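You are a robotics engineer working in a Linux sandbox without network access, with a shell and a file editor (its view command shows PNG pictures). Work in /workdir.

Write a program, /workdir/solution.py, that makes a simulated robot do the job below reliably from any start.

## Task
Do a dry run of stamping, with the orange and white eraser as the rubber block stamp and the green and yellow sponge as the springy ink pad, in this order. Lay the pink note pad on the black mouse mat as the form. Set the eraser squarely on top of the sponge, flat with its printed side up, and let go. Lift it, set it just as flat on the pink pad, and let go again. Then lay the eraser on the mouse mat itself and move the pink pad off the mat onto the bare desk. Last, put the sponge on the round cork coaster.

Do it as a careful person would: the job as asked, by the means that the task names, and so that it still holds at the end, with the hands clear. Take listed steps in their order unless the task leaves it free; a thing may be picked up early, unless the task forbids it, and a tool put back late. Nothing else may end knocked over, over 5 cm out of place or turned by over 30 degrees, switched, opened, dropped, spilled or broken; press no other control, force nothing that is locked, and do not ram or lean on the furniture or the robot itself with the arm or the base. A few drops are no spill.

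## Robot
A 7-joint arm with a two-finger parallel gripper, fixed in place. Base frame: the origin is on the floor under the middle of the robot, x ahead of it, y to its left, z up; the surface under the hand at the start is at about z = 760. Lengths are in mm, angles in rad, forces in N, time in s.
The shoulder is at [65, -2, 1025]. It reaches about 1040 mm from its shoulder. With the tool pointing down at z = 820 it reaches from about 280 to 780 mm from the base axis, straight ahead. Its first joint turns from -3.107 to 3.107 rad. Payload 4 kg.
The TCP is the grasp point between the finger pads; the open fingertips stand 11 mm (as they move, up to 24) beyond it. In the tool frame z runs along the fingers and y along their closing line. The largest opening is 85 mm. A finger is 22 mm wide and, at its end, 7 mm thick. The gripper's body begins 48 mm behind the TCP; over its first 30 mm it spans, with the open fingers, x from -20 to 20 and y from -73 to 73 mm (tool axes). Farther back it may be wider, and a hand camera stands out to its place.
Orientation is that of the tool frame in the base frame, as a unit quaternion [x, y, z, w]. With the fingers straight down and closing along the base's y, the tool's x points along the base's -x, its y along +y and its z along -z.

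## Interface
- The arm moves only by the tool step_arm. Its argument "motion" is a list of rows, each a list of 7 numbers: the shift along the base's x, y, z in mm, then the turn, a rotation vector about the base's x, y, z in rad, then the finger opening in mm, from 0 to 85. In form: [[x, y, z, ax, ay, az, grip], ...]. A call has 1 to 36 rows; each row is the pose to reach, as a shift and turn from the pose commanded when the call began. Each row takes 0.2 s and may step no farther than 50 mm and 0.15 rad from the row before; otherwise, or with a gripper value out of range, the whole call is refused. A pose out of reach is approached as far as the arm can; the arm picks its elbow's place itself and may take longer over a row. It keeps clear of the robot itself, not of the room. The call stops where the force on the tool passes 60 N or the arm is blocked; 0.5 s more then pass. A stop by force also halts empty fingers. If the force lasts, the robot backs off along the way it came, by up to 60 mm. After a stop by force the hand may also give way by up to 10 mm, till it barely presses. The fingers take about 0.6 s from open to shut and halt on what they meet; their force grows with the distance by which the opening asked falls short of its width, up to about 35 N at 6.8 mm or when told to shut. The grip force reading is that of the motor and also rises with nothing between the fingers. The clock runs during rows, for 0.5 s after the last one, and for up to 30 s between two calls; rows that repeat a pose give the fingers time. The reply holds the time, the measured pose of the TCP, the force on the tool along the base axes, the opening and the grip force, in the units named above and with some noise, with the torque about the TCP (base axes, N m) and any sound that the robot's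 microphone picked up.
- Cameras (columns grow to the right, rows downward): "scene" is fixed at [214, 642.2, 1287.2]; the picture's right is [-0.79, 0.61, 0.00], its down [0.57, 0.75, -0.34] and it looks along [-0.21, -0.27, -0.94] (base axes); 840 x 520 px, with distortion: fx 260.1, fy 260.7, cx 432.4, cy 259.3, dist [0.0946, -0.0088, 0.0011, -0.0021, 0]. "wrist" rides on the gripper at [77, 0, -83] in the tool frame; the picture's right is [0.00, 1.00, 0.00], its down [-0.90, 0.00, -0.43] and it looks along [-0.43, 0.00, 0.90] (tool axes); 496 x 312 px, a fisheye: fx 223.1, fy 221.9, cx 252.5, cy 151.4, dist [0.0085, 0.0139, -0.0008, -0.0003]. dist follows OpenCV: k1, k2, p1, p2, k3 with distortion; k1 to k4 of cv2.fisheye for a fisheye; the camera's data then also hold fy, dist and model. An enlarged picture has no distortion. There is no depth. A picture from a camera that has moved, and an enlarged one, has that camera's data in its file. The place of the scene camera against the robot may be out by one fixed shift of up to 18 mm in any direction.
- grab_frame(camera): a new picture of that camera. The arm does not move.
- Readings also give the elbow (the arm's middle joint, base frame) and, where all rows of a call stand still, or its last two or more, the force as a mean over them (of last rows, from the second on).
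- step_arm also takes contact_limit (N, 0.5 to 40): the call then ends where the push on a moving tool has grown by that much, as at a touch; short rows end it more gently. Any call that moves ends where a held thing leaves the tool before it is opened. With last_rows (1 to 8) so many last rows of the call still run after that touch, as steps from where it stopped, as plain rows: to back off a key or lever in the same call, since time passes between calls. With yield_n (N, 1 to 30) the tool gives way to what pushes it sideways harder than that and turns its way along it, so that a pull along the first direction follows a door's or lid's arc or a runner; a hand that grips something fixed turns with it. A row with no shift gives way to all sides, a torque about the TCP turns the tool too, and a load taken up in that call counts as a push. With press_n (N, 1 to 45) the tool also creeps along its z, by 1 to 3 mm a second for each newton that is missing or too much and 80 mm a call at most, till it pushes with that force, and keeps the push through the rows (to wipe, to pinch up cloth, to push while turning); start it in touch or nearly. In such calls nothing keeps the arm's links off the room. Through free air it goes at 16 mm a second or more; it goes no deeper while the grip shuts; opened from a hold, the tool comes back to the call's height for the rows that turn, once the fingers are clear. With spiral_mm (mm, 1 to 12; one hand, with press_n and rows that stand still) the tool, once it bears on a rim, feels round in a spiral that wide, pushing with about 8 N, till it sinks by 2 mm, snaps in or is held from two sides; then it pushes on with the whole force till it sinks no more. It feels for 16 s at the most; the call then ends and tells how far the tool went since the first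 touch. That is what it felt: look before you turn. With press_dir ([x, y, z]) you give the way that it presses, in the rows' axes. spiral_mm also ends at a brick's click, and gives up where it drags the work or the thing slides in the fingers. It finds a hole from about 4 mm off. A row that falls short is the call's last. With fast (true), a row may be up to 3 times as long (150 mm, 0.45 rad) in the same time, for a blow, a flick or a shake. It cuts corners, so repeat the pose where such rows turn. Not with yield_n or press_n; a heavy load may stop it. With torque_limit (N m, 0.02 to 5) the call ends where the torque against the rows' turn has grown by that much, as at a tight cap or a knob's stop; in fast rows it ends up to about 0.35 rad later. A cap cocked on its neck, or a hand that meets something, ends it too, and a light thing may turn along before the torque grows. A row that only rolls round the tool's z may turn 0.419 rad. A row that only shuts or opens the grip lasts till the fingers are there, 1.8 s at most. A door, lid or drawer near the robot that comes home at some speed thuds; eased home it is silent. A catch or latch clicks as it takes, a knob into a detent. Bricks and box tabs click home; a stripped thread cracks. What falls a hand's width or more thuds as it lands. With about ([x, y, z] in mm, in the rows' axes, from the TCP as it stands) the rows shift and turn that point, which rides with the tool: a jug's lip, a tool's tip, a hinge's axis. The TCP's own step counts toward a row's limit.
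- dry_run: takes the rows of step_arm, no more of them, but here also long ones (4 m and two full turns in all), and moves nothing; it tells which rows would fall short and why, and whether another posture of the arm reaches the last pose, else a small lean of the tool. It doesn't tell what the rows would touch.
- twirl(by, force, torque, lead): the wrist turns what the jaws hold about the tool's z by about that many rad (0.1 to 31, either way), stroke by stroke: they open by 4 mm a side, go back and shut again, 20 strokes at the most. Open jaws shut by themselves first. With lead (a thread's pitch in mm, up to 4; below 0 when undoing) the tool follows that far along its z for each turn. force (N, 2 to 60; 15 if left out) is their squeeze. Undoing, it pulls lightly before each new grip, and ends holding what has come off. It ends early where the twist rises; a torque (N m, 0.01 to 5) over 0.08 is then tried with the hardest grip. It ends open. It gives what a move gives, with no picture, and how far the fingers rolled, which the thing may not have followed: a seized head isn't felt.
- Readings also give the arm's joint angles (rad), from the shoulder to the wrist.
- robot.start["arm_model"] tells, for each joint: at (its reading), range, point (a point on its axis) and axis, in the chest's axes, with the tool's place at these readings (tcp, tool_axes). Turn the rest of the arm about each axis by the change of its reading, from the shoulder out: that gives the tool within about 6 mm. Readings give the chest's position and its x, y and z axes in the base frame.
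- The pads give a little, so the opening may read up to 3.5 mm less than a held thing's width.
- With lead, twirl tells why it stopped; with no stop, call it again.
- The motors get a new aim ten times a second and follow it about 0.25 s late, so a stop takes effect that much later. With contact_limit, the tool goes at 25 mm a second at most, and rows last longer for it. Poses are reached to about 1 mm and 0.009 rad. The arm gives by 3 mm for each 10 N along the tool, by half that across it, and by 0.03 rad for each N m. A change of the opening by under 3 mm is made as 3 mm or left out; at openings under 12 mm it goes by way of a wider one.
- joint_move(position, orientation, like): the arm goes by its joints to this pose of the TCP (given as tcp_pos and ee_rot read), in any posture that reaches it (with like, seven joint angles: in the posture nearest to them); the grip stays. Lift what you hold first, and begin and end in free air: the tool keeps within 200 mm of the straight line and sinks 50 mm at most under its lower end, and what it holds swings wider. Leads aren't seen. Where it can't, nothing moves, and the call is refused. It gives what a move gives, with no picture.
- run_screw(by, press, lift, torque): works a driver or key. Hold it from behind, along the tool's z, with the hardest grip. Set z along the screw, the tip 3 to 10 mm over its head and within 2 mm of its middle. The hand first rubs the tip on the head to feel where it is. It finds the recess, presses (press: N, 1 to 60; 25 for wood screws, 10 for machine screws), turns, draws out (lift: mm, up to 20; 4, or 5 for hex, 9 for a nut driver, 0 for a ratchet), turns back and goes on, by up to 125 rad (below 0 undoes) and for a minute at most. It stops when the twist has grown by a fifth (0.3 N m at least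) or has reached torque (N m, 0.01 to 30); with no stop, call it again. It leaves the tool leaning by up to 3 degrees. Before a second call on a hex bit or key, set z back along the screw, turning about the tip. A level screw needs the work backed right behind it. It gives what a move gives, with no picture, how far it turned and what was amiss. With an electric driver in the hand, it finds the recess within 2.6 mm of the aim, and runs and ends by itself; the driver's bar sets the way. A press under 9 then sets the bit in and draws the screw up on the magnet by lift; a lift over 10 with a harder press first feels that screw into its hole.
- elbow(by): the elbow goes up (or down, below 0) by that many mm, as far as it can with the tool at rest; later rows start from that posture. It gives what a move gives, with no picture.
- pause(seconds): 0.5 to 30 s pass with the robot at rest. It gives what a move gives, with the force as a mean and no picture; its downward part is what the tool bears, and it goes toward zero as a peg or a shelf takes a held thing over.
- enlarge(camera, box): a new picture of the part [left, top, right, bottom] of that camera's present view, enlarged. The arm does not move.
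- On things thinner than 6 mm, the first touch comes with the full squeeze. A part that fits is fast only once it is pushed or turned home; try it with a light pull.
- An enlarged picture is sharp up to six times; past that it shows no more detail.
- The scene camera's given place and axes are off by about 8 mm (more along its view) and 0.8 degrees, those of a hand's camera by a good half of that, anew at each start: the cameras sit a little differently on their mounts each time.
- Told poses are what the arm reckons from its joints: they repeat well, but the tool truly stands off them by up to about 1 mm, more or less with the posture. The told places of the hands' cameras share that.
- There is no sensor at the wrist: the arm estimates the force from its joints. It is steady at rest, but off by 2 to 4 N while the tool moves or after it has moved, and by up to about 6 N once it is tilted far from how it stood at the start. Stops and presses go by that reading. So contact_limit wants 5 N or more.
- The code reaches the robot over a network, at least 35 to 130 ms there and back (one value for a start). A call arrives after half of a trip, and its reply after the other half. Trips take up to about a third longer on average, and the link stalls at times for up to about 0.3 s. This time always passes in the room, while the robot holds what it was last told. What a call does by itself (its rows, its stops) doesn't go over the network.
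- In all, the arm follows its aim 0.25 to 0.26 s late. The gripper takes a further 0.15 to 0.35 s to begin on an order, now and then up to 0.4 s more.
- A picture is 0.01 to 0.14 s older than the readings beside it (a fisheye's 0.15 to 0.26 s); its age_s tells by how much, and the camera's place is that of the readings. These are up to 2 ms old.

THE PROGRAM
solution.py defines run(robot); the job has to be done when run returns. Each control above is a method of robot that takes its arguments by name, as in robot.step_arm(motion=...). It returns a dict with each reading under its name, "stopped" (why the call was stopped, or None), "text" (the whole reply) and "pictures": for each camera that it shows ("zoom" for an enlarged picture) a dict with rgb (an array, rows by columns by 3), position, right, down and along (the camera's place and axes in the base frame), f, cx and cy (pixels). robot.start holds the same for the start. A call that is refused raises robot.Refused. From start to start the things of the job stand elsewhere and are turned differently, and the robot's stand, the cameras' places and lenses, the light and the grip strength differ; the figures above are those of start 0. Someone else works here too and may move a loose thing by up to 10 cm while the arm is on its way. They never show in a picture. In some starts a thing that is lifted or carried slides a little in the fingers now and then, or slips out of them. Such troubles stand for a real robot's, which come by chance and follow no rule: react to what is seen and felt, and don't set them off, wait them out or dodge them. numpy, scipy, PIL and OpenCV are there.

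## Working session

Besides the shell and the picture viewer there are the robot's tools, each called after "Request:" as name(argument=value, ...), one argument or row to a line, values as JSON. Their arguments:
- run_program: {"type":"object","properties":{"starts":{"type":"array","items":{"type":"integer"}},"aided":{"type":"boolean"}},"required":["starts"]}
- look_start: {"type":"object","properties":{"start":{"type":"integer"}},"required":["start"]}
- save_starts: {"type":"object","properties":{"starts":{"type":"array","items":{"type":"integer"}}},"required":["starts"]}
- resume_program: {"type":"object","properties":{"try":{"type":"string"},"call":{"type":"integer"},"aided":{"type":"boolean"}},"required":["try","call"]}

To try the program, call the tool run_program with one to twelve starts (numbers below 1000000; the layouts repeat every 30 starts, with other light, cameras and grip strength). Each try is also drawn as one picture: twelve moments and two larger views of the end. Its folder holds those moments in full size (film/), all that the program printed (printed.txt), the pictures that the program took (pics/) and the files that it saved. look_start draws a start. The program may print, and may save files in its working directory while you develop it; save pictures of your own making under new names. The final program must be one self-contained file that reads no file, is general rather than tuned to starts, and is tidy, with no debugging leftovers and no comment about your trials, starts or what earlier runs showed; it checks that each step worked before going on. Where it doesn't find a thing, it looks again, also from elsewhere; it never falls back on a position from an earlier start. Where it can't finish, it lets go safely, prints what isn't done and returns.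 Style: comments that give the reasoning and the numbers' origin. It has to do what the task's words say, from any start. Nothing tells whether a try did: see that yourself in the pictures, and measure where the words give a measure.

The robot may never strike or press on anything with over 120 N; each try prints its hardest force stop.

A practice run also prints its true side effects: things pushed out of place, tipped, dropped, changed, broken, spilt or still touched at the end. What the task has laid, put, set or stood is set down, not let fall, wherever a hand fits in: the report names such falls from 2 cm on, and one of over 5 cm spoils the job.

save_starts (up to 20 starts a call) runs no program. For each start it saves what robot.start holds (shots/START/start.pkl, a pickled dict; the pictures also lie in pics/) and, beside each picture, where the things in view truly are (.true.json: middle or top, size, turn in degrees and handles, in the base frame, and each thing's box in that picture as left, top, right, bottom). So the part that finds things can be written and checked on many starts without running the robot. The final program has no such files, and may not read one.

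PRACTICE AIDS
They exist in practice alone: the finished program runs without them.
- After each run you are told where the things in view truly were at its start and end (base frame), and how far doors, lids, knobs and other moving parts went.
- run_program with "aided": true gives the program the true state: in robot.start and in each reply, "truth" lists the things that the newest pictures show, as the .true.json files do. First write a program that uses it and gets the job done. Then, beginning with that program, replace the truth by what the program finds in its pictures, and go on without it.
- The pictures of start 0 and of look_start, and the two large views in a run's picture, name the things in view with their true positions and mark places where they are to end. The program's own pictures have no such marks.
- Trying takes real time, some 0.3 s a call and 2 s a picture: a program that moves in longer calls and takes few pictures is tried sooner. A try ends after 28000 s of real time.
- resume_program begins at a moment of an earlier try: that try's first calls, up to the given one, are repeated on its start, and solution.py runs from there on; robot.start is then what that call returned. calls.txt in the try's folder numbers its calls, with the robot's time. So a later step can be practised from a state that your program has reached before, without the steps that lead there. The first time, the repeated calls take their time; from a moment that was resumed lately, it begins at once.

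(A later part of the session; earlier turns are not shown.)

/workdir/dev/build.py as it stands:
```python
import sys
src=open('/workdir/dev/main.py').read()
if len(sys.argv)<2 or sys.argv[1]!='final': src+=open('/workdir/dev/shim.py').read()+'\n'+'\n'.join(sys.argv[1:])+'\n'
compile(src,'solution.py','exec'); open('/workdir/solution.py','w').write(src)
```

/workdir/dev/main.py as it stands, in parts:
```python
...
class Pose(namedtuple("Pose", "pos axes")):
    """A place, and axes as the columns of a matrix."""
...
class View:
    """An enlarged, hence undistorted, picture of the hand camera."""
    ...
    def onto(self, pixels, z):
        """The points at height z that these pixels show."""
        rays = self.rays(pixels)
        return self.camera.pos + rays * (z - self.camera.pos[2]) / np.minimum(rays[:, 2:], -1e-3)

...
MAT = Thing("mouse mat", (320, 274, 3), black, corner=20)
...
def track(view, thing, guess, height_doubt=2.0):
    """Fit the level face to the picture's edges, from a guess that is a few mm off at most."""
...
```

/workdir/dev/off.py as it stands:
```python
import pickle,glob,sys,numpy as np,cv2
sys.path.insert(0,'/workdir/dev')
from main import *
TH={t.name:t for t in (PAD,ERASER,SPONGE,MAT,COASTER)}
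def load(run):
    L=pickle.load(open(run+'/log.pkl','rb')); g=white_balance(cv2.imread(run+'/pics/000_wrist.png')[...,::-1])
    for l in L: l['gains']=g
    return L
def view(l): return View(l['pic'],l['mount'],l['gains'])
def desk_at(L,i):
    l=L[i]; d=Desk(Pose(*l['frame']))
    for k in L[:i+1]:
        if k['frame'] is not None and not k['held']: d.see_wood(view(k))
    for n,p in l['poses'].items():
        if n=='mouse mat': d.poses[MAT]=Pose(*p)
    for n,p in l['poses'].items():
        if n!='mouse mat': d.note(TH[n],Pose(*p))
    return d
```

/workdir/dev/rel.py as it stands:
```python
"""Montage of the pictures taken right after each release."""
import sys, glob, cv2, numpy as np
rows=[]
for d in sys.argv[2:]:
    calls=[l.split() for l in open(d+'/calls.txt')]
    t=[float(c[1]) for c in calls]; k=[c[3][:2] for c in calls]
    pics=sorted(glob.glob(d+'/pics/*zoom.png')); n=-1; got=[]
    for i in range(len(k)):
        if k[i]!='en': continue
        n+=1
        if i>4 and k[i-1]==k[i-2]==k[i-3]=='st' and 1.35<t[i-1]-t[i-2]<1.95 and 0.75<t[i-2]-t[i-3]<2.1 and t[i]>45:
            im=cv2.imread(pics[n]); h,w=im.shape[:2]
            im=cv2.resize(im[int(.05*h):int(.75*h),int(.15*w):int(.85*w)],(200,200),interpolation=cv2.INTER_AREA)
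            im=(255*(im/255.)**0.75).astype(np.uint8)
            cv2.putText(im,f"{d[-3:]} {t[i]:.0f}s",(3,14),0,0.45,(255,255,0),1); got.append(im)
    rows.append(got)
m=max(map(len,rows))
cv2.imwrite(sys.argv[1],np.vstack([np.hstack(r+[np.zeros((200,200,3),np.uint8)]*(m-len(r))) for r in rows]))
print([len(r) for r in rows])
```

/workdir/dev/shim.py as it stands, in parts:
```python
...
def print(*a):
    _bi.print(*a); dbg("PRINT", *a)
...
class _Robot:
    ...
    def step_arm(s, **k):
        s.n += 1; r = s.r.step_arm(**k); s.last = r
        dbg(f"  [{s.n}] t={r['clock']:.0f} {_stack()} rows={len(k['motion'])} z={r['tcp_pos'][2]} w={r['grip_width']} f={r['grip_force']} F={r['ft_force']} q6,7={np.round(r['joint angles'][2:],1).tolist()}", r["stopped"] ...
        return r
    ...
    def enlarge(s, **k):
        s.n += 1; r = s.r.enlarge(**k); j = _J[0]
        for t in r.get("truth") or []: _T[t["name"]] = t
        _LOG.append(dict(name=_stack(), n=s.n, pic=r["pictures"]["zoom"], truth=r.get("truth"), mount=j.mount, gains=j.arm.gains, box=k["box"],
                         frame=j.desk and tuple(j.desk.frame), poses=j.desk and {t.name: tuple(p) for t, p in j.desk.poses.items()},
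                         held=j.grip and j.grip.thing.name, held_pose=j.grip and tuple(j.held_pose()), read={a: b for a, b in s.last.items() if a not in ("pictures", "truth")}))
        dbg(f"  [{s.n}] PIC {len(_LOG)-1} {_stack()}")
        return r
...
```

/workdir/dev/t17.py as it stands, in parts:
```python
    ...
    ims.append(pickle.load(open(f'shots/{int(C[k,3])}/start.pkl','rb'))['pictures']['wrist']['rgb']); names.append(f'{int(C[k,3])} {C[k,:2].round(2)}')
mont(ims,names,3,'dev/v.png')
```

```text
truly, parts that move: right mouse button slides from 0 (shut) to 1 (open) mm: -0 at the start, -0 to -0 on the way, -0 at the end; computer glass door turns from 0 (shut) to 48 (open) degrees: 0 at the start, 0 to 0 on the way, 0 at the end; left mouse button slides from 0 (shut) to 1 (open) mm: -0 at the start, -0 to -0 on the way, -0 at the end; number pad enter key slides from 0 (shut) to 4 (open) mm: -0 at the start, -0 to -0 on the way, -0 at the end; number pad dot key slides from 0 (shut) to 4 (open) mm: -0 at the start, -0 to -0 on the way, -0 at the end; number pad plus key slides from 0 (shut) to 4 (open) mm: -0 at the start, -0 to -0 on the way, -0 at the end; number pad three key slides from 0 (shut) to 4 (open) mm: -0 at the start, -0 to -0 on the way, -0 at the end; intake fan turns from 0 (shut) to 360 (open) degrees: -0 at the start, -0 to -0 on the way, -0 at the end
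Done.

start 135: the program ran to its end; ended at 215 s after 129 calls; force stops 0; side effects: none; picture: runs/021_start135/film.png
truly, at the start (base frame, mm): sticky notes middle [350.0, 350.0, 765.0], turned -45.0 degrees; mouse mat middle [611.0, 268.0, 761.0], turned -46.0 degrees; eraser middle [199.0, 491.0, 766.0], turned -117.0 degrees; sponge middle [700.0, 276.0, 779.0]; plywood desk top [601.0, 460.0, 760.0], turned -45.0 degrees; coaster middle [95.0, 711.0, 763.0], turned -45.0 degrees; fn key middle [296.0, 494.0, 785.0], slid to -0.0 (shut 0.0, open 4.0); second alt key middle [279.0, 511.0, 785.0], slid to -0.0 (shut 0.0, open 4.0); menu key middle [313.0, 477.0, 785.0], slid to -0.0 (shut 0.0, open 4.0); second ctrl key middle [330.0, 461.0, 785.0], slid to -0.0 (shut 0.0, open 4.0); slash key middle [307.0, 509.0, 786.0], slid to -0.0 (shut 0.0, open 4.0); dot key middle [294.0, 523.0, 786.0], slid to -0.0 (shut 0.0, open 4.0); second shift key middle [333.0, 484.0, 786.0], slid to -0.0 (shut 0.0, open 4.0); left key middle [348.0, 442.0, 785.0], slid to -0.0 (shut 0.0, open 4.0); comma key middle [280.0, 536.0, 786.0], slid to -0.0 (shut 0.0, open 4.0); m key middle [266.0, 549.0, 786.0], slid to -0.0 (shut 0.0, open 4.0)
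truly, at the end (base frame, mm): sticky notes middle [353.0, 347.0, 765.0], turned -45.0 degrees; mouse mat middle [611.0, 268.0, 761.0], turned -46.0 degrees; eraser middle [629.0, 237.0, 769.0], turned 135.0 degrees; sponge middle [93.0, 712.0, 782.0]; plywood desk top [601.0, 460.0, 760.0], turned -45.0 degrees; coaster middle [95.0, 711.0, 763.0], turned -45.0 degrees; right mouse button middle [565.0, 309.0, 789.0], slid to -0.0 (shut 0.0, open 1.0); scroll wheel middle [553.0, 319.0, 786.0], turned to -0.0 degrees (shut 0.0, open 360.0); computer mouse middle [533.0, 294.0, 783.0], turned -45.0 degrees; left mouse button middle [542.0, 329.0, 789.0], slid to -0.0 (shut 0.0, open 1.0); forward thumb button middle [517.0, 323.0, 784.0], slid to -0.0 (shut 0.0, open 1.0); number pad enter key middle [440.0, 366.0, 786.0], slid to -0.0 (shut 0.0, open 4.0); number pad plus key middle [467.0, 393.0, 788.0], slid to -0.0 (shut 0.0, open 4.0); number pad minus key middle [487.0, 413.0, 790.0], slid to -0.0 (shut 0.0, open 4.0); lock key middle [504.0, 430.0, 791.0], slid to -0.0 (shut 0.0, open 4.0); number pad three key middle [433.0, 386.0, 786.0], slid to -0.0 (shut 0.0, open 4.0)
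truly, parts that move: fn key slides from 0 (shut) to 4 (open) mm: -0 at the start, -0 to -0 on the way, -0 at the end; second alt key slides from 0 (shut) to 4 (open) mm: -0 at the start, -0 to -0 on the way, -0 at the end; menu key slides from 0 (shut) to 4 (open) mm: -0 at the start, -0 to -0 on the way, -0 at the end; second ctrl key slides from 0 (shut) to 4 (open) mm: -0 at the start, -0 to -0 on the way, -0 at the end; slash key slides from 0 (shut) to 4 (open) mm: -0 at the start, -0 to -0 on the way, -0 at the end; dot key slides from 0 (shut) to 4 (open) mm: -0 at the start, -0 to -0 on the way, -0 at the end; second shift key slides from 0 (shut) to 4 (open) mm: -0 at the start, -0 to -0 on the way, -0 at the end; left key slides from 0 (shut) to 4 (open) mm: -0 at the start, -0 to -0 on the way, -0 at the end
Done.

start 136: the program ran to its end; ended at 229 s after 129 calls; force stops 0; side effects: none; picture: runs/021_start136/film.png
truly, at the start (base frame, mm): sticky notes middle [315.0, 385.0, 765.0], turned -45.0 degrees; mouse mat middle [575.0, 304.0, 761.0], turned -46.0 degrees; eraser middle [201.0, 474.0, 766.0], turned -21.0 degrees; sponge middle [665.0, 311.0, 779.0]; plywood desk top [565.0, 495.0, 760.0], turned -45.0 degrees; coaster middle [60.0, 746.0, 763.0], turned -45.0 degrees; back thumb button middle [471.0, 346.0, 784.0], slid to -0.0 (shut 0.0, open 1.0); number pad enter key middle [405.0, 401.0, 786.0], slid to -0.0 (shut 0.0, open 4.0); number pad dot key middle [384.0, 408.0, 785.0], slid to -0.0 (shut 0.0, open 4.0); forward thumb button middle [481.0, 359.0, 784.0], slid to -0.0 (shut 0.0, open 1.0); number pad three key middle [398.0, 421.0, 786.0], slid to -0.0 (shut 0.0, open 4.0); computer mouse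 middle [497.0, 329.0, 783.0], turned -45.0 degrees; number pad zero key middle [364.0, 428.0, 785.0], slid to -0.0 (shut 0.0, open 4.0); number pad two key middle [384.0, 434.0, 786.0], slid to -0.0 (shut 0.0, open 4.0); left mouse button middle [507.0, 364.0, 789.0], slid to -0.0 (shut 0.0, open 1.0); number pad plus key middle [431.0, 428.0, 788.0], slid to -0.0 (shut 0.0, open 4.0)
truly, at the end (base frame, mm): sticky notes middle [320.0, 383.0, 765.0], turned -45.0 degrees; mouse mat middle [576.0, 304.0, 761.0], turned -46.0 degrees; eraser middle [599.0, 273.0, 769.0], turned -45.0 degrees; sponge middle [61.0, 749.0, 782.0]; plywood desk top [565.0, 495.0, 760.0], turned -45.0 degrees; coaster middle [60.0, 746.0, 763.0], turned -45.0 degrees; right mouse button middle [529.0, 345.0, 789.0], slid to -0.0 (shut 0.0, open 1.0); scroll wheel middle [518.0, 355.0, 786.0], turned to -0.0 degrees (shut 0.0, open 360.0); computer mouse middle [498.0, 329.0, 783.0], turned -45.0 degrees; left mouse button middle [507.0, 364.0, 789.0], slid to -0.0 (shut 0.0, open 1.0); back thumb button middle [471.0, 346.0, 784.0], slid to -0.0 (shut 0.0, open 1.0); forward thumb button middle [481.0, 359.0, 784.0], slid to -0.0 (shut 0.0, open 1.0); number pad plus key middle [431.0, 428.0, 788.0], slid to -0.0 (shut 0.0, open 4.0); number pad enter key middle [405.0, 401.0, 786.0], slid to -0.0 (shut 0.0, open 4.0); number pad minus key middle [451.0, 449.0, 790.0], slid to -0.0 (shut 0.0, open 4.0); lock key middle [468.0, 466.0, 791.0], slid to -0.0 (shut 0.0, open 4.0)
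truly, parts that move: back thumb button slides from 0 (shut) to 1 (open) mm: -0 at the start, -0 to -0 on the way, -0 at the end; number pad enter key slides from 0 (shut) to 4 (open) mm: -0 at the start, -0 to -0 on the way, -0 at the end; number pad dot key slides from 0 (shut) to 4 (open) mm: -0 at the start, -0 to -0 on the way, -0 at the end; forward thumb button slides from 0 (shut) to 1 (open) mm: -0 at the start, -0 to -0 on the way, -0 at the end; number pad three key slides from 0 (shut) to 4 (open) mm: -0 at the start, -0 to -0 on the way, -0 at the end; number pad zero key slides from 0 (shut) to 4 (open) mm: -0 at the start, -0 to -0 on the way, -0 at the end; number pad two key slides from 0 (shut) to 4 (open) mm: -0 at the start, -0 to -0 on the way, -0 at the end; left mouse button slides from 0 (shut) to 1 (open) mm: -0 at the start, -0 to -0 on the way, -0 at the end
Done.

start 137: the program ran to its end; ended at 221 s after 131 calls; force stops 0; side effects: none; picture: runs/021_start137/film.png
truly, at the start (base frame, mm): sticky notes middle [350.0, 350.0, 765.0], turned -45.0 degrees; mouse mat middle [611.0, 268.0, 761.0], turned -46.0 degrees; eraser middle [182.0, 502.0, 766.0], turned 79.0 degrees; sponge middle [700.0, 276.0, 779.0]; plywood desk top [601.0, 460.0, 760.0], turned -45.0 degrees; coaster middle [163.0, 784.0, 763.0], turned -45.0 degrees; computer mouse middle [533.0, 294.0, 783.0], turned -45.0 degrees; right mouse button middle [565.0, 309.0, 789.0], slid to -0.0 (shut 0.0, open 1.0); scroll wheel middle [553.0, 319.0, 786.0], turned to -0.0 degrees (shut 0.0, open 360.0); left mouse button middle [542.0, 329.0, 789.0], slid to -0.0 (shut 0.0, open 1.0); number pad enter key middle [440.0, 366.0, 786.0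], slid to -0.0 (shut 0.0, open 4.0); number pad dot key middle [420.0, 372.0, 785.0], slid to -0.0 (shut 0.0, open 4.0); number pad three key middle [433.0, 386.0, 786.0], slid to -0.0 (shut 0.0, open 4.0); number pad plus key middle [467.0, 393.0, 788.0], slid to -0.0 (shut 0.0, open 4.0); number pad zero key middle [399.0, 392.0, 785.0], slid to -0.0 (shut 0.0, open 4.0); number pad six key middle [446.0, 399.0, 787.0], slid to -0.0 (shut 0.0, open 4.0)
truly, at the end (base frame, mm): sticky notes middle [354.0, 348.0, 765.0], turned -44.0 degrees; mouse mat middle [611.0, 268.0, 761.0], turned -46.0 degrees; eraser middle [634.0, 235.0, 769.0], turned -44.0 degrees; sponge middle [163.0, 786.0, 782.0]; plywood desk top [601.0, 460.0, 760.0], turned -45.0 degrees; coaster middle [163.0, 784.0, 763.0], turned -45.0 degrees; right mouse button middle [565.0, 309.0, 789.0], slid to -0.0 (shut 0.0, open 1.0); scroll wheel middle [553.0, 319.0, 786.0], turned to -0.0 degrees (shut 0.0, open 360.0); computer mouse middle [533.0, 294.0, 783.0], turned -45.0 degrees; left mouse button middle [542.0, 329.0, 789.0], slid to -0.0 (shut 0.0, open 1.0); forward thumb button middle [517.0, 323.0, 784.0], slid to -0.0 (shut 0.0, open 1.0); number pad enter key middle [440.0, 366.0, 786.0], slid to -0.0 (shut 0.0, open 4.0); number pad plus key middle [467.0, 393.0, 788.0], slid to -0.0 (shut 0.0, open 4.0); number pad minus key middle [487.0, 413.0, 790.0], slid to -0.0 (shut 0.0, open 4.0); lock key middle [504.0, 430.0, 791.0], slid to -0.0 (shut 0.0, open 4.0); computer glass door middle [834.0, 225.0, 996.0], turned to 0.0 degrees (shut 0.0, open 48.0)
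truly, parts that move: right mouse button slides from 0 (shut) to 1 (open) mm: -0 at the start, -0 to -0 on the way, -0 at the end; scroll wheel turns from 0 (shut) to 360 (open) degrees: -0 at the start, -0 to -0 on the way, -0 at the end; left mouse button slides from 0 (shut) to 1 (open) mm: -0 at the start, -0 to -0 on the way, -0 at the end; number pad enter key slides from 0 (shut) to 4 (open) mm: -0 at the start, -0 to -0 on the way, -0 at the end; number pad dot key slides from 0 (shut) to 4 (open) mm: -0 at the start, -0 to -0 on the way, -0 at the end; number pad three key slides from 0 (shut) to 4 (open) mm: -0 at the start, -0 to -0 on the way, -0 at the end; number pad plus key slides from 0 (shut) to 4 (open) mm: -0 at the start, -0 to -0 on the way, -0 at the end; number pad zero key slides from 0 (shut) to 4 (open) mm: -0 at the start, -0 to -0 on the way, -0 at the end
Done.

start 138: the program ran to its end; ended at 246 s after 146 calls; force stops 0; side effects: none; picture: runs/021_start138/film.png
truly, at the start (base frame, mm): sticky notes middle [348.0, 398.0, 765.0], turned 46.0 degrees; mouse mat middle [646.0, 304.0, 761.0], turned -46.0 degrees; eraser middle [264.0, 511.0, 766.0], turned -11.0 degrees; sponge middle [735.0, 311.0, 779.0]; plywood desk top [636.0, 495.0, 760.0], turned -45.0 degrees; coaster middle [104.0, 744.0, 763.0], turned -38.0 degrees; computer mouse middle [568.0, 329.0, 783.0], turned -45.0 degrees; right mouse button middle [600.0, 345.0, 789.0], slid to -0.0 (shut 0.0, open 1.0); left mouse button middle [577.0, 364.0, 789.0], slid to -0.0 (shut 0.0, open 1.0); number pad enter key middle [475.0, 401.0, 786.0], slid to -0.0 (shut 0.0, open 4.0); number pad dot key middle [455.0, 408.0, 785.0], slid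 to -0.0 (shut 0.0, open 4.0); number pad three key middle [468.0, 421.0, 786.0], slid to -0.0 (shut 0.0, open 4.0); number pad plus key middle [502.0, 428.0, 788.0], slid to -0.0 (shut 0.0, open 4.0); number pad zero key middle [435.0, 428.0, 785.0], slid to -0.0 (shut 0.0, open 4.0); number pad six key middle [482.0, 435.0, 787.0], slid to -0.0 (shut 0.0, open 4.0); number pad two key middle [455.0, 435.0, 786.0], slid to -0.0 (shut 0.0, open 4.0)
truly, at the end (base frame, mm): sticky notes middle [387.0, 385.0, 765.0], turned 45.0 degrees; mouse mat middle [646.0, 304.0, 761.0], turned -46.0 degrees; eraser middle [660.0, 277.0, 769.0], turned -44.0 degrees; sponge middle [109.0, 746.0, 782.0]; plywood desk top [636.0, 495.0, 760.0], turned -45.0 degrees; coaster middle [104.0, 744.0, 763.0], turned -38.0 degrees; right mouse button middle [600.0, 345.0, 789.0], slid to -0.0 (shut 0.0, open 1.0); scroll wheel middle [589.0, 355.0, 786.0], turned to -0.0 degrees (shut 0.0, open 360.0); computer mouse middle [568.0, 329.0, 783.0], turned -45.0 degrees; left mouse button middle [577.0, 365.0, 789.0], slid to -0.0 (shut 0.0, open 1.0); forward thumb button middle [552.0, 359.0, 784.0], slid to -0.0 (shut 0.0, open 1.0); number pad enter key middle [475.0, 401.0, 786.0], slid to -0.0 (shut 0.0, open 4.0); number pad plus key middle [502.0, 428.0, 788.0], slid to -0.0 (shut 0.0, open 4.0); number pad minus key middle [522.0, 449.0, 790.0], slid to -0.0 (shut 0.0, open 4.0); lock key middle [539.0, 466.0, 791.0], slid to -0.0 (shut 0.0, open 4.0); number pad three key middle [468.0, 421.0, 786.0], slid to -0.0 (shut 0.0, open 4.0)
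truly, parts that move: right mouse button slides from 0 (shut) to 1 (open) mm: -0 at the start, -0 to -0 on the way, -0 at the end; left mouse button slides from 0 (shut) to 1 (open) mm: -0 at the start, -0 to -0 on the way, -0 at the end; number pad enter key slides from 0 (shut) to 4 (open) mm: -0 at the start, -0 to -0 on the way, -0 at the end; number pad dot key slides from 0 (shut) to 4 (open) mm: -0 at the start, -0 to -0 on the way, -0 at the end; number pad three key slides from 0 (shut) to 4 (open) mm: -0 at the start, -0 to -0 on the way, -0 at the end; number pad plus key slides from 0 (shut) to 4 (open) mm: -0 at the start, -0 to -0 on the way, -0 at the end; number pad zero key slides from 0 (shut) to 4 (open) mm: -0 at the start, -0 to -0 on the way, -0 at the end; number pad six key slides from 0 (shut) to 4 (open) mm: -0 at the start, -0 to -0 on the way, -0 at the end
Mishap: stopped in row 15: the held thing left the tool; the commanded pose is now the measured one
Done.

start 139: the program ran to its end; ended at 224 s after 119 calls; force stops 0; side effects: none; picture: runs/021_start139/film.png
truly, at the start (base frame, mm): sticky notes middle [350.0, 350.0, 765.0], turned -45.0 degrees; mouse mat middle [611.0, 268.0, 761.0], turned -46.0 degrees; eraser middle [256.0, 460.0, 766.0], turned -58.0 degrees; sponge middle [700.0, 276.0, 779.0]; plywood desk top [601.0, 460.0, 760.0], turned -45.0 degrees; coaster middle [34.0, 691.0, 763.0], turned -134.0 degrees; space key middle [228.0, 561.0, 785.0], slid to -0.0 (shut 0.0, open 4.0); n key middle [253.0, 563.0, 786.0], slid to -0.0 (shut 0.0, open 4.0); second alt key middle [279.0, 511.0, 785.0], slid to -0.0 (shut 0.0, open 4.0); b key middle [239.0, 576.0, 786.0], slid to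 -0.0 (shut 0.0, open 4.0); m key middle [266.0, 549.0, 786.0], slid to -0.0 (shut 0.0, open 4.0); v key middle [226.0, 589.0, 786.0], slid to -0.0 (shut 0.0, open 4.0); comma key middle [280.0, 536.0, 786.0], slid to -0.0 (shut 0.0, open 4.0); c key middle [212.0, 603.0, 786.0], slid to -0.0 (shut 0.0, open 4.0); dot key middle [294.0, 523.0, 786.0], slid to -0.0 (shut 0.0, open 4.0); fn key middle [296.0, 494.0, 785.0], slid to -0.0 (shut 0.0, open 4.0)
truly, at the end (base frame, mm): sticky notes middle [579.0, 184.0, 768.0], turned -45.0 degrees; mouse mat middle [611.0, 268.0, 761.0], turned -46.0 degrees; eraser middle [329.0, 397.0, 766.0], turned -48.0 degrees; sponge middle [700.0, 276.0, 779.0]; plywood desk top [601.0, 460.0, 760.0], turned -45.0 degrees; coaster middle [34.0, 691.0, 763.0], turned -134.0 degrees; left key middle [348.0, 442.0, 785.0], slid to -0.0 (shut 0.0, open 4.0); second ctrl key middle [330.0, 461.0, 785.0], slid to -0.0 (shut 0.0, open 4.0); down key middle [362.0, 429.0, 785.0], slid to -0.0 (shut 0.0, open 4.0); right key middle [376.0, 416.0, 785.0], slid to -0.0 (shut 0.0, open 4.0); menu key middle [313.0, 477.0, 785.0], slid to -0.0 (shut 0.0, open 4.0); up key middle [375.0, 443.0, 786.0], slid to -0.0 (shut 0.0, open 4.0); second shift key middle [333.0, 484.0, 786.0], slid to -0.0 (shut 0.0, open 4.0); fn key middle [296.0, 494.0, 785.0], slid to -0.0 (shut 0.0, open 4.0); enter key middle [350.0, 494.0, 787.0], slid to -0.0 (shut 0.0, open 4.0); number pad zero key middle [399.0, 392.0, 785.0], slid to -0.0 (shut 0.0, open 4.0)
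truly, parts that move: space key slides from 0 (shut) to 4 (open) mm: -0 at the start, -0 to -0 on the way, -0 at the end; n key slides from 0 (shut) to 4 (open) mm: -0 at the start, -0 to -0 on the way, -0 at the end; second alt key slides from 0 (shut) to 4 (open) mm: -0 at the start, -0 to -0 on the way, -0 at the end; b key slides from 0 (shut) to 4 (open) mm: -0 at the start, -0 to -0 on the way, -0 at the end; m key slides from 0 (shut) to 4 (open) mm: -0 at the start, -0 to -0 on the way, -0 at the end; v key slides from 0 (shut) to 4 (open) mm: -0 at the start, -0 to -0 on the way, -0 at the end; comma key slides from 0 (shut) to 4 (open) mm: -0 at the start, -0 to -0 on the way, -0 at the end; c key slides from 0 (shut) to 4 (open) mm: -0 at the start, -0 to -0 on the way, -0 at the end
Mishap: the eraser is no longer where it was
Mishap: the fingers met something beside the eraser
Mishap: the fingers met something beside the eraser
Mishap: the fingers met something beside the eraser
Mishap: the fingers met something beside the eraser
Mishap: the fingers met something beside the eraser
Mishap: the fingers met something beside the eraser
Mishap: the fingers met something beside the eraser
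Stopped: gave up after 8 attempts
Not done: eraser onto sponge, eraser onto note pad, eraser onto mouse mat, note pad onto bare desk, sponge onto coaster
```

```bash
cd /workdir; cat > dev/tiles.py <<'EOF'
"""python3 dev/tiles.py RUNDIR lo hi [cols size] -> dev/v.png"""
import sys, glob, cv2, numpy as np
d,lo,hi=sys.argv[1],float(sys.argv[2]),float(sys.argv[3]); cols=int(sys.argv[4]) if len(sys.argv)>4 else 4; S=int(sys.argv[5]) if len(sys.argv)>5 else 300
t=[(l.split()[0],float(l.split()[1])) for l in open(d+'/calls.txt') if 'enlarge' in l]
out=[]
for (n,ti),p in zip(t,sorted(glob.glob(d+'/pics/*zoom.png'))):
    if lo<=ti<=hi:
        im=cv2.imread(p); sc=S/max(im.shape[:2]); im=cv2.resize(im,None,fx=sc,fy=sc,interpolation=cv2.INTER_AREA)
        c=np.zeros((S,S,3),np.uint8); c[:im.shape[0],:im.shape[1]]=im[:S,:S]
        cv2.putText(c,f"#{n} {ti:.0f}s",(3,14),0,0.45,(255,255,0),1); out.append(c)
out+=[np.zeros((S,S,3),np.uint8)]*(-len(out)%cols)
cv2.imwrite('dev/v.png',np.vstack([np.hstack(out[i:i+cols]) for i in range(0,len(out),cols)]))
EOF
python3 dev/tiles.py runs/021_start139 74 175 5 260; awk '$2>70 && $2<135 {printf "%s:%s:%s ", $1,$2,substr($4,1,2)}' runs/021_start139/calls.txt
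```

```text
41:71.4:st 42:71.5:en 43:75.7:st 44:79.1:st 45:79.2:en 46:81.2:st 47:84.6:st 48:84.7:en 49:87.8:st 50:87.9:en 51:92.0:st 52:95.4:st 53:95.5:en 54:96.8:st 55:99.3:st 56:100.9:st 57:103.8:st 58:103.9:en 59:107.0:st 60:107.1:en 61:111.1:st 62:114.5:st 63:114.6:en 64:115.9:st 65:118.5:st 66:120.1:st 67:123.0:st 68:123.1:en 69:126.2:st 70:126.3:en 71:128.3:el 72:131.9:st 
```

View /workdir/dev/v.png

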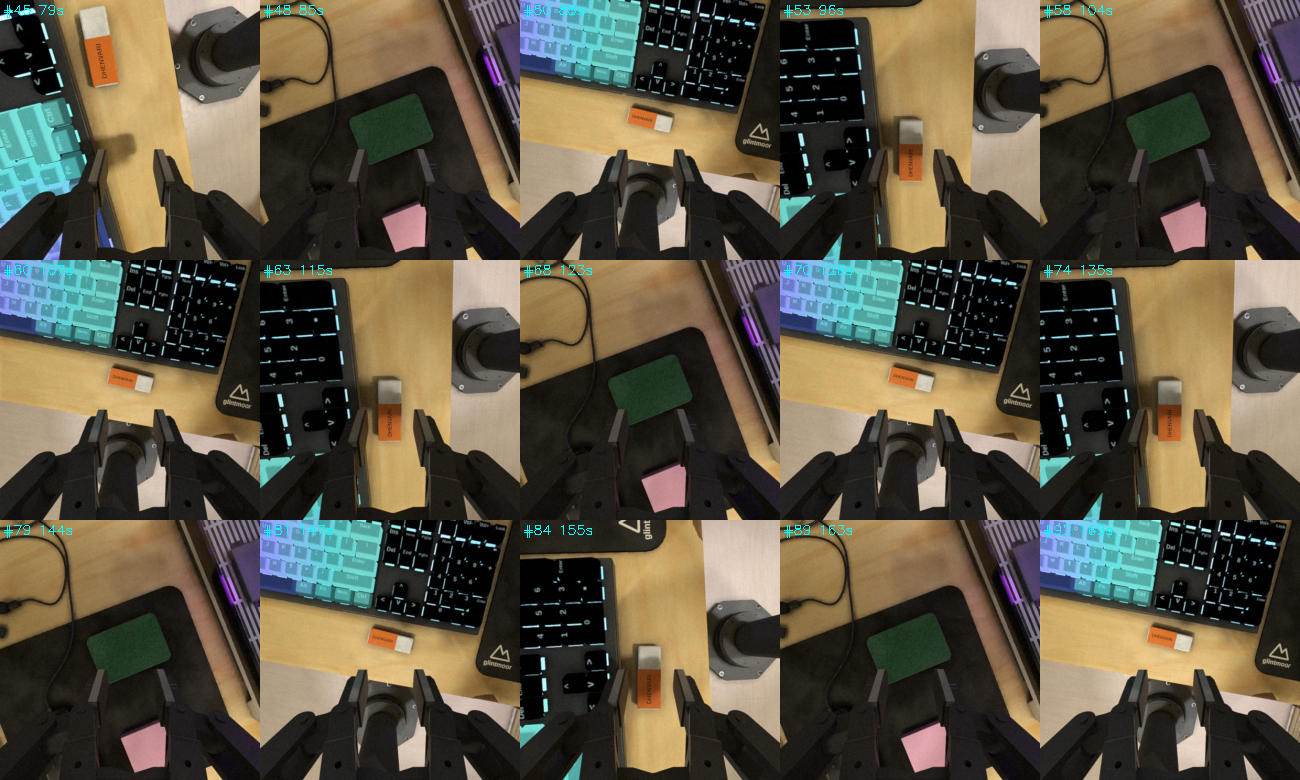

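```bash
cd /workdir
python3 dev/build.py "ATTEMPTS = 3"; tail -2 solution.py
```

```text
ATTEMPTS = 3
```

Request:
run_program(
  starts=[139,126],
  aided=true,
)

```text
start 139: the program ran to its end; ended at 228 s after 130 calls; force stops 0; side effects: none; picture: runs/022_start139/film.png
truly, at the start (base frame, mm): sticky notes middle [350.0, 350.0, 765.0], turned -45.0 degrees; mouse mat middle [611.0, 268.0, 761.0], turned -46.0 degrees; eraser middle [256.0, 460.0, 766.0], turned -58.0 degrees; sponge middle [700.0, 276.0, 779.0]; plywood desk top [601.0, 460.0, 760.0], turned -45.0 degrees; coaster middle [34.0, 691.0, 763.0], turned -134.0 degrees; space key middle [228.0, 561.0, 785.0], slid to -0.0 (shut 0.0, open 4.0); n key middle [253.0, 563.0, 786.0], slid to -0.0 (shut 0.0, open 4.0); second alt key middle [279.0, 511.0, 785.0], slid to -0.0 (shut 0.0, open 4.0); b key middle [239.0, 576.0, 786.0], slid to -0.0 (shut 0.0, open 4.0); m key middle [266.0, 549.0, 786.0], slid to -0.0 (shut 0.0, open 4.0); v key middle [226.0, 589.0, 786.0], slid to -0.0 (shut 0.0, open 4.0); comma key middle [280.0, 536.0, 786.0], slid to -0.0 (shut 0.0, open 4.0); c key middle [212.0, 603.0, 786.0], slid to -0.0 (shut 0.0, open 4.0); dot key middle [294.0, 523.0, 786.0], slid to -0.0 (shut 0.0, open 4.0); fn key middle [296.0, 494.0, 785.0], slid to -0.0 (shut 0.0, open 4.0)
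truly, at the end (base frame, mm): sticky notes middle [354.0, 349.0, 765.0], turned -45.0 degrees; mouse mat middle [611.0, 268.0, 761.0], turned -46.0 degrees; eraser middle [633.0, 238.0, 769.0], turned -45.0 degrees; sponge middle [40.0, 694.0, 782.0]; plywood desk top [601.0, 460.0, 760.0], turned -45.0 degrees; coaster middle [34.0, 691.0, 763.0], turned -134.0 degrees; right mouse button middle [565.0, 309.0, 789.0], slid to -0.0 (shut 0.0, open 1.0); scroll wheel middle [553.0, 319.0, 786.0], turned to -0.0 degrees (shut 0.0, open 360.0); computer mouse middle [533.0, 294.0, 783.0], turned -45.0 degrees; left mouse button middle [542.0, 329.0, 789.0], slid to -0.0 (shut 0.0, open 1.0); forward thumb button middle [517.0, 323.0, 784.0], slid to -0.0 (shut 0.0, open 1.0); number pad enter key middle [440.0, 366.0, 786.0], slid to -0.0 (shut 0.0, open 4.0); number pad plus key middle [467.0, 393.0, 788.0], slid to -0.0 (shut 0.0, open 4.0); number pad minus key middle [487.0, 413.0, 790.0], slid to -0.0 (shut 0.0, open 4.0); lock key middle [504.0, 430.0, 791.0], slid to -0.0 (shut 0.0, open 4.0); number pad three key middle [433.0, 386.0, 786.0], slid to -0.0 (shut 0.0, open 4.0)
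truly, parts that move: space key slides from 0 (shut) to 4 (open) mm: -0 at the start, -0 to -0 on the way, -0 at the end; n key slides from 0 (shut) to 4 (open) mm: -0 at the start, -0 to -0 on the way, -0 at the end; second alt key slides from 0 (shut) to 4 (open) mm: -0 at the start, -0 to -0 on the way, -0 at the end; b key slides from 0 (shut) to 4 (open) mm: -0 at the start, -0 to -0 on the way, -0 at the end; m key slides from 0 (shut) to 4 (open) mm: -0 at the start, -0 to -0 on the way, -0 at the end; v key slides from 0 (shut) to 4 (open) mm: -0 at the start, -0 to -0 on the way, -0 at the end; comma key slides from 0 (shut) to 4 (open) mm: -0 at the start, -0 to -0 on the way, -0 at the end; c key slides from 0 (shut) to 4 (open) mm: -0 at the start, -0 to -0 on the way, -0 at the end
Done.

start 126: the program ran to its end; ended at 224 s after 130 calls; force stops 0; side effects: none; picture: runs/022_start126/film.png
truly, at the start (base frame, mm): sticky notes middle [350.0, 421.0, 765.0], turned -45.0 degrees; mouse mat middle [611.0, 339.0, 761.0], turned -46.0 degrees; eraser middle [81.0, 656.0, 766.0], turned -53.0 degrees; sponge middle [700.0, 346.0, 779.0]; plywood desk top [601.0, 530.0, 760.0], turned -45.0 degrees; coaster middle [95.0, 781.0, 763.0], turned -45.0 degrees; number pad zero key middle [400.0, 463.0, 785.0], slid to -0.0 (shut 0.0, open 4.0); number pad dot key middle [420.0, 443.0, 785.0], slid to -0.0 (shut 0.0, open 4.0); right key middle [376.0, 486.0, 785.0], slid to -0.0 (shut 0.0, open 4.0); down key middle [362.0, 499.0, 785.0], slid to -0.0 (shut 0.0, open 4.0); number pad enter key middle [440.0, 436.0, 786.0], slid to -0.0 (shut 0.0, open 4.0); left key middle [349.0, 513.0, 785.0], slid to -0.0 (shut 0.0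, open 4.0); number pad two key middle [420.0, 470.0, 786.0], slid to -0.0 (shut 0.0, open 4.0); number pad one key middle [406.0, 483.0, 786.0], slid to -0.0 (shut 0.0, open 4.0); number pad three key middle [433.0, 456.0, 786.0], slid to -0.0 (shut 0.0, open 4.0); up key middle [375.0, 513.0, 786.0], slid to -0.0 (shut 0.0, open 4.0)
truly, at the end (base frame, mm): sticky notes middle [354.0, 419.0, 765.0], turned -45.0 degrees; mouse mat middle [611.0, 339.0, 761.0], turned -46.0 degrees; eraser middle [636.0, 302.0, 769.0], turned -45.0 degrees; sponge middle [94.0, 785.0, 782.0]; plywood desk top [601.0, 530.0, 760.0], turned -45.0 degrees; coaster middle [95.0, 781.0, 763.0], turned -45.0 degrees; right mouse button middle [565.0, 380.0, 789.0], slid to -0.0 (shut 0.0, open 1.0); scroll wheel middle [554.0, 390.0, 786.0], turned to -0.0 degrees (shut 0.0, open 360.0); computer mouse middle [533.0, 364.0, 783.0], turned -45.0 degrees; left mouse button middle [542.0, 400.0, 789.0], slid to -0.0 (shut 0.0, open 1.0); forward thumb button middle [517.0, 394.0, 784.0], slid to -0.0 (shut 0.0, open 1.0); number pad enter key middle [440.0, 436.0, 786.0], slid to -0.0 (shut 0.0, open 4.0); number pad plus key middle [467.0, 463.0, 788.0], slid to -0.0 (shut 0.0, open 4.0); number pad minus key middle [487.0, 484.0, 790.0], slid to -0.0 (shut 0.0, open 4.0); computer glass door middle [834.0, 295.0, 996.0], turned to 0.0 degrees (shut 0.0, open 48.0); lock key middle [504.0, 501.0, 791.0], slid to -0.0 (shut 0.0, open 4.0)
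truly, parts that move: number pad zero key slides from 0 (shut) to 4 (open) mm: -0 at the start, -0 to -0 on the way, -0 at the end; number pad dot key slides from 0 (shut) to 4 (open) mm: -0 at the start, -0 to -0 on the way, -0 at the end; right key slides from 0 (shut) to 4 (open) mm: -0 at the start, -0 to -0 on the way, -0 at the end; down key slides from 0 (shut) to 4 (open) mm: -0 at the start, -0 to -0 on the way, -0 at the end; number pad enter key slides from 0 (shut) to 4 (open) mm: -0 at the start, -0 to -0 on the way, -0 at the end; left key slides from 0 (shut) to 4 (open) mm: -0 at the start, -0 to -0 on the way, -0 at the end; number pad two key slides from 0 (shut) to 4 (open) mm: -0 at the start, -0 to -0 on the way, -0 at the end; number pad one key slides from 0 (shut) to 4 (open) mm: -0 at the start, -0 to -0 on the way, -0 at the end
Done.
```

```bash
cd /workdir; cat > solution.py <<'EOF'
def run(robot):
    print(robot.start["text"][:140], robot.start["stopped"])
    robot.enlarge(camera="wrist", box=[150, 120, 350, 312])
    for dz in (8, -4, -2, -2, -1):
        robot.step_arm(motion=[[0, 0, dz, 0, 0, 0, 38]])
        r = robot.pause(seconds=0.5)
        print(dz, r["tcp_pos"], r["ft_force"], r["wrist_torque"])
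EOF
python3 - <<'EOF'
import sys; sys.path.insert(0,'/workdir/dev')
from off import *
import json
L=load('runs/022_start126'); L2=load('runs/022_start139')
# the failed mat fit, with this start's mount and the rough pose of the logged try
i=[k for k,l in enumerate(L) if 'survey_mat' in l['name']][0]
rough=Pose(*L[i]['poses']['mouse mat']); fr=Pose(*L[i]['frame'])
print('rough',rough.pos.round(1),np.degrees(rough.yaw).round(1))
t=[float(l.split()[1]) for l in open('runs/021_start126/calls.txt') if 'enlarge' in l]
for ti,p in zip(t,sorted(glob.glob('runs/021_start126/pics/*zoom.png'))):
    j=json.load(open(p[:-3]+'json'))
    if abs(j['f']-L[i]['pic']['f'])<1 and np.hypot(*(np.array(j['position'])-L[i]['pic']['position'])[:2])<30:
        j['rgb']=cv2.imread(p)[...,::-1]; v=View(j,L[i]['mount'],L[i]['gains']); s=track(v,MAT,rough,0)
        print(ti,j['position'],round(s.fit,2),s.seen.reshape(4,-1).sum(1),s.pose.pos.round(1))
EOF
```

```text
rough [616.2 335.7 760.1] -44.9
48.1 [526.4, 247.1, 1059.3] 0.59 [14 12  6  6] [609.2 336.1 760.1]
49.2 [526.6, 246.3, 1060.4] 1.0 [16 16 16 16] [610.1 337.8 760.1]
132.8 [524.6, 249.6, 1059.3] 1.0 [16 16 16 16] [609.5 337.6 760.1]
```

Request:
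resume_program(
  try="021_start139",
  call=55,
)

```text
start 139: the program ran to its end; ended at 109 s after 11 calls; force stops 0; side effects: keyboard is still touched; picture: runs/023_start139/film.png
truly, at the start (base frame, mm): sticky notes middle [350.0, 350.0, 765.0], turned -45.0 degrees; mouse mat middle [611.0, 268.0, 761.0], turned -46.0 degrees; eraser middle [256.0, 460.0, 766.0], turned -58.0 degrees; sponge middle [700.0, 276.0, 779.0]; plywood desk top [601.0, 460.0, 760.0], turned -45.0 degrees; coaster middle [34.0, 691.0, 763.0], turned -134.0 degrees; space key middle [228.0, 561.0, 785.0], slid to -0.0 (shut 0.0, open 4.0); n key middle [253.0, 563.0, 786.0], slid to -0.0 (shut 0.0, open 4.0); second alt key middle [279.0, 511.0, 785.0], slid to -0.0 (shut 0.0, open 4.0); b key middle [239.0, 576.0, 786.0], slid to -0.0 (shut 0.0, open 4.0); m key middle [266.0, 549.0, 786.0], slid to -0.0 (shut 0.0, open 4.0); v key middle [226.0, 589.0, 786.0], slid to -0.0 (shut 0.0, open 4.0); comma key middle [280.0, 536.0, 786.0], slid to -0.0 (shut 0.0, open 4.0); c key middle [212.0, 603.0, 786.0], slid to -0.0 (shut 0.0, open 4.0); dot key middle [294.0, 523.0, 786.0], slid to -0.0 (shut 0.0, open 4.0); fn key middle [296.0, 494.0, 785.0], slid to -0.0 (shut 0.0, open 4.0)
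truly, at the end (base frame, mm): sticky notes middle [579.0, 184.0, 768.0], turned -45.0 degrees; mouse mat middle [611.0, 268.0, 761.0], turned -46.0 degrees; eraser middle [329.0, 397.0, 766.0], turned -48.0 degrees; sponge middle [700.0, 276.0, 779.0]; plywood desk top [601.0, 460.0, 760.0], turned -45.0 degrees; coaster middle [34.0, 691.0, 763.0], turned -134.0 degrees; down key middle [362.0, 429.0, 785.0], slid to -0.0 (shut 0.0, open 4.0); left key middle [348.0, 442.0, 785.0], slid to -0.0 (shut 0.0, open 4.0); right key middle [376.0, 416.0, 785.0], slid to -0.0 (shut 0.0, open 4.0); second ctrl key middle [330.0, 461.0, 785.0], slid to -0.0 (shut 0.0, open 4.0); up key middle [375.0, 443.0, 786.0], slid to -0.0 (shut 0.0, open 4.0); number pad zero key middle [399.0, 392.0, 785.0], slid to -0.0 (shut 0.0, open 4.0); menu key middle [313.0, 477.0, 785.0], slid to -0.0 (shut 0.0, open 4.0); number pad one key middle [406.0, 412.0, 786.0], slid to -0.0 (shut 0.0, open 4.0); second shift key middle [333.0, 484.0, 786.0], slid to -0.0 (shut 0.0, open 4.0); number pad two key middle [420.0, 399.0, 786.0], slid to -0.0 (shut 0.0, open 4.0)
truly, parts that move: space key slides from 0 (shut) to 4 (open) mm: -0 at the start, -0 to -0 on the way, -0 at the end; n key slides from 0 (shut) to 4 (open) mm: -0 at the start, -0 to -0 on the way, -0 at the end; second alt key slides from 0 (shut) to 4 (open) mm: -0 at the start, -0 to -0 on the way, -0 at the end; b key slides from 0 (shut) to 4 (open) mm: -0 at the start, -0 to -0 on the way, -0 at the end; m key slides from 0 (shut) to 4 (open) mm: -0 at the start, -0 to -0 on the way, -0 at the end; v key slides from 0 (shut) to 4 (open) mm: -0 at the start, -0 to -0 on the way, -0 at the end; comma key slides from 0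 (shut) to 4 (open) mm: -0 at the start, -0 to -0 on the way, -0 at the end; c key slides from 0 (shut) to 4 (open) mm: -0 at the start, -0 to -0 on the way, -0 at the end
clock: 99.3
tcp_pos: [324.7, 398.7, 791.8]
ee_rot: [0.906, -0.403, 0.118, 0.049]
ft_force: [-0.9, 0.5, -0.6]
wrist_torque: [-0.07, -0.15, 0. stopped in row 10: the force on the tool changed by as much as was asked; the commanded pose now lies on the row's line, as far along as the tool got
8 [324.7, 398.5, 799.7] [-0.9, -0.3, -1.3] [0.31, -0.23, 0.0]
-4 [325.0, 399.0, 796.0] [-1.4, -0.4, 0.0] [0.26, -0.13, 0.2]
-2 [325.0, 398.8, 794.1] [-1.4, -0.6, 0.4] [0.17, -0.1, 0.15]
-2 [325.1, 398.6, 792.2] [-1.5, -0.3, 1.0] [0.14, -0.1, 0.09]
-1 [325.1, 398.5, 792.1] [-1.8, -1.0, 3.5] [0.18, -0.14, 0.09]
```

```bash
cd /workdir; python3 - <<'EOF'
import sys; sys.path.insert(0,'/workdir/dev')
from off import *
import json
L=load('runs/022_start126')
i=[k for k,l in enumerate(L) if 'survey_mat' in l['name']][0]
t=[float(l.split()[1]) for l in open('runs/021_start126/calls.txt') if 'enlarge' in l]
V=[]
for ti,p in zip(t,sorted(glob.glob('runs/021_start126/pics/*zoom.png'))):
    if ti in (48.1,49.2):
        j=json.load(open(p[:-3]+'json')); print({k:j[k] for k in ('position','along','right','age_s')}); j['rgb']=cv2.imread(p)[...,::-1]; V.append(View(j,L[i]['mount'],L[i]['gains']))
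a,b=[cv2.cvtColor(v.rgb.astype(np.uint8),cv2.COLOR_RGB2GRAY) for v in V]
p0=cv2.goodFeaturesToTrack(a,200,0.02,8); p1,st,_=cv2.calcOpticalFlowPyrLK(a,b,p0,None)
p0,p1=p0[st[:,0]>0,0],p1[st[:,0]>0,0]
d=V[1].onto(p1,760)-V[0].onto(p0,760); print('shift mm',np.median(d,0).round(1),np.percentile(np.linalg.norm(d,axis=1),[25,50,90]).round(1))
print([round(float(cv2.Laplacian(x,cv2.CV_32F).std()),1) for x in (a,b)],[round(float(x.mean()),1) for x in (a,b)])
EOF
awk '$2>36 && $2<52 {printf "%s:%s:%s ", $1,$2,substr($4,1,2)}' runs/021_start126/calls.txt; grep -n "survey_mat\|find" runs/022_start126/out.txt | head -12 | cut -c1-170
```

```text
{'position': [526.4, 247.1, 1059.3], 'along': [0.0017, -0.0024, -1.0], 'right': [0.7113, -0.7029, 0.0029], 'age_s': 0.207}
{'position': [526.6, 246.3, 1060.4], 'along': [0.0018, -0.0025, -1.0], 'right': [0.7111, -0.7031, 0.003], 'age_s': 0.193}
shift mm [0.3 1.9 0. ] [1.9 2.7 4.7]
[14.2, 13.7] [78.4, 76.5]
23:37.5:el 24:40.6:st 25:40.7:en 26:43.4:st 27:43.5:en 28:48.0:st 29:48.1:en 30:49.1:st 31:49.2:en 32:51.8:st 33:51.9:en 26:  [24] t=40 transfer/find rows=9 z=952.2 w=85.3 f=0.0 F=[-0.9, 1.0, -2.5] q6,7=[0.1, 1.4, 0.3, 0.9, -1.0] 
27:  [25] PIC 9 transfer/find
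30:  [26] t=43 find/look_over rows=7 z=881.9 w=85.3 f=0.0 F=[-1.6, 1.4, -0.3] q6,7=[-0.3, 1.1, 0.3, 0.7, -0.2] 
31:  [27] PIC 10 find/look_over
34:  [28] t=48 transfer/survey_mat rows=18 z=951.8 w=85.3 f=0.1 F=[-1.7, 1.5, -1.3] q6,7=[-0.4, 1.9, -0.0, 0.5, 0.4] 
35:  [29] PIC 11 transfer/survey_mat
105:  [78] t=131 transfer/survey_mat rows=4 z=951.7 w=78.0 f=0.1 F=[-1.3, 1.4, -1.3] q6,7=[-0.7, 1.9, 0.2, 0.5, 0.2] 
106:  [79] PIC 25 transfer/survey_mat
143:  [107] t=182 find/look_over rows=12 z=881.9 w=85.3 f=0.0 F=[-2.0, 1.7, -0.7] q6,7=[-0.3, 1.1, 0.4, 0.7, -0.2] 
144:  [108] PIC 32 find/look_over
```

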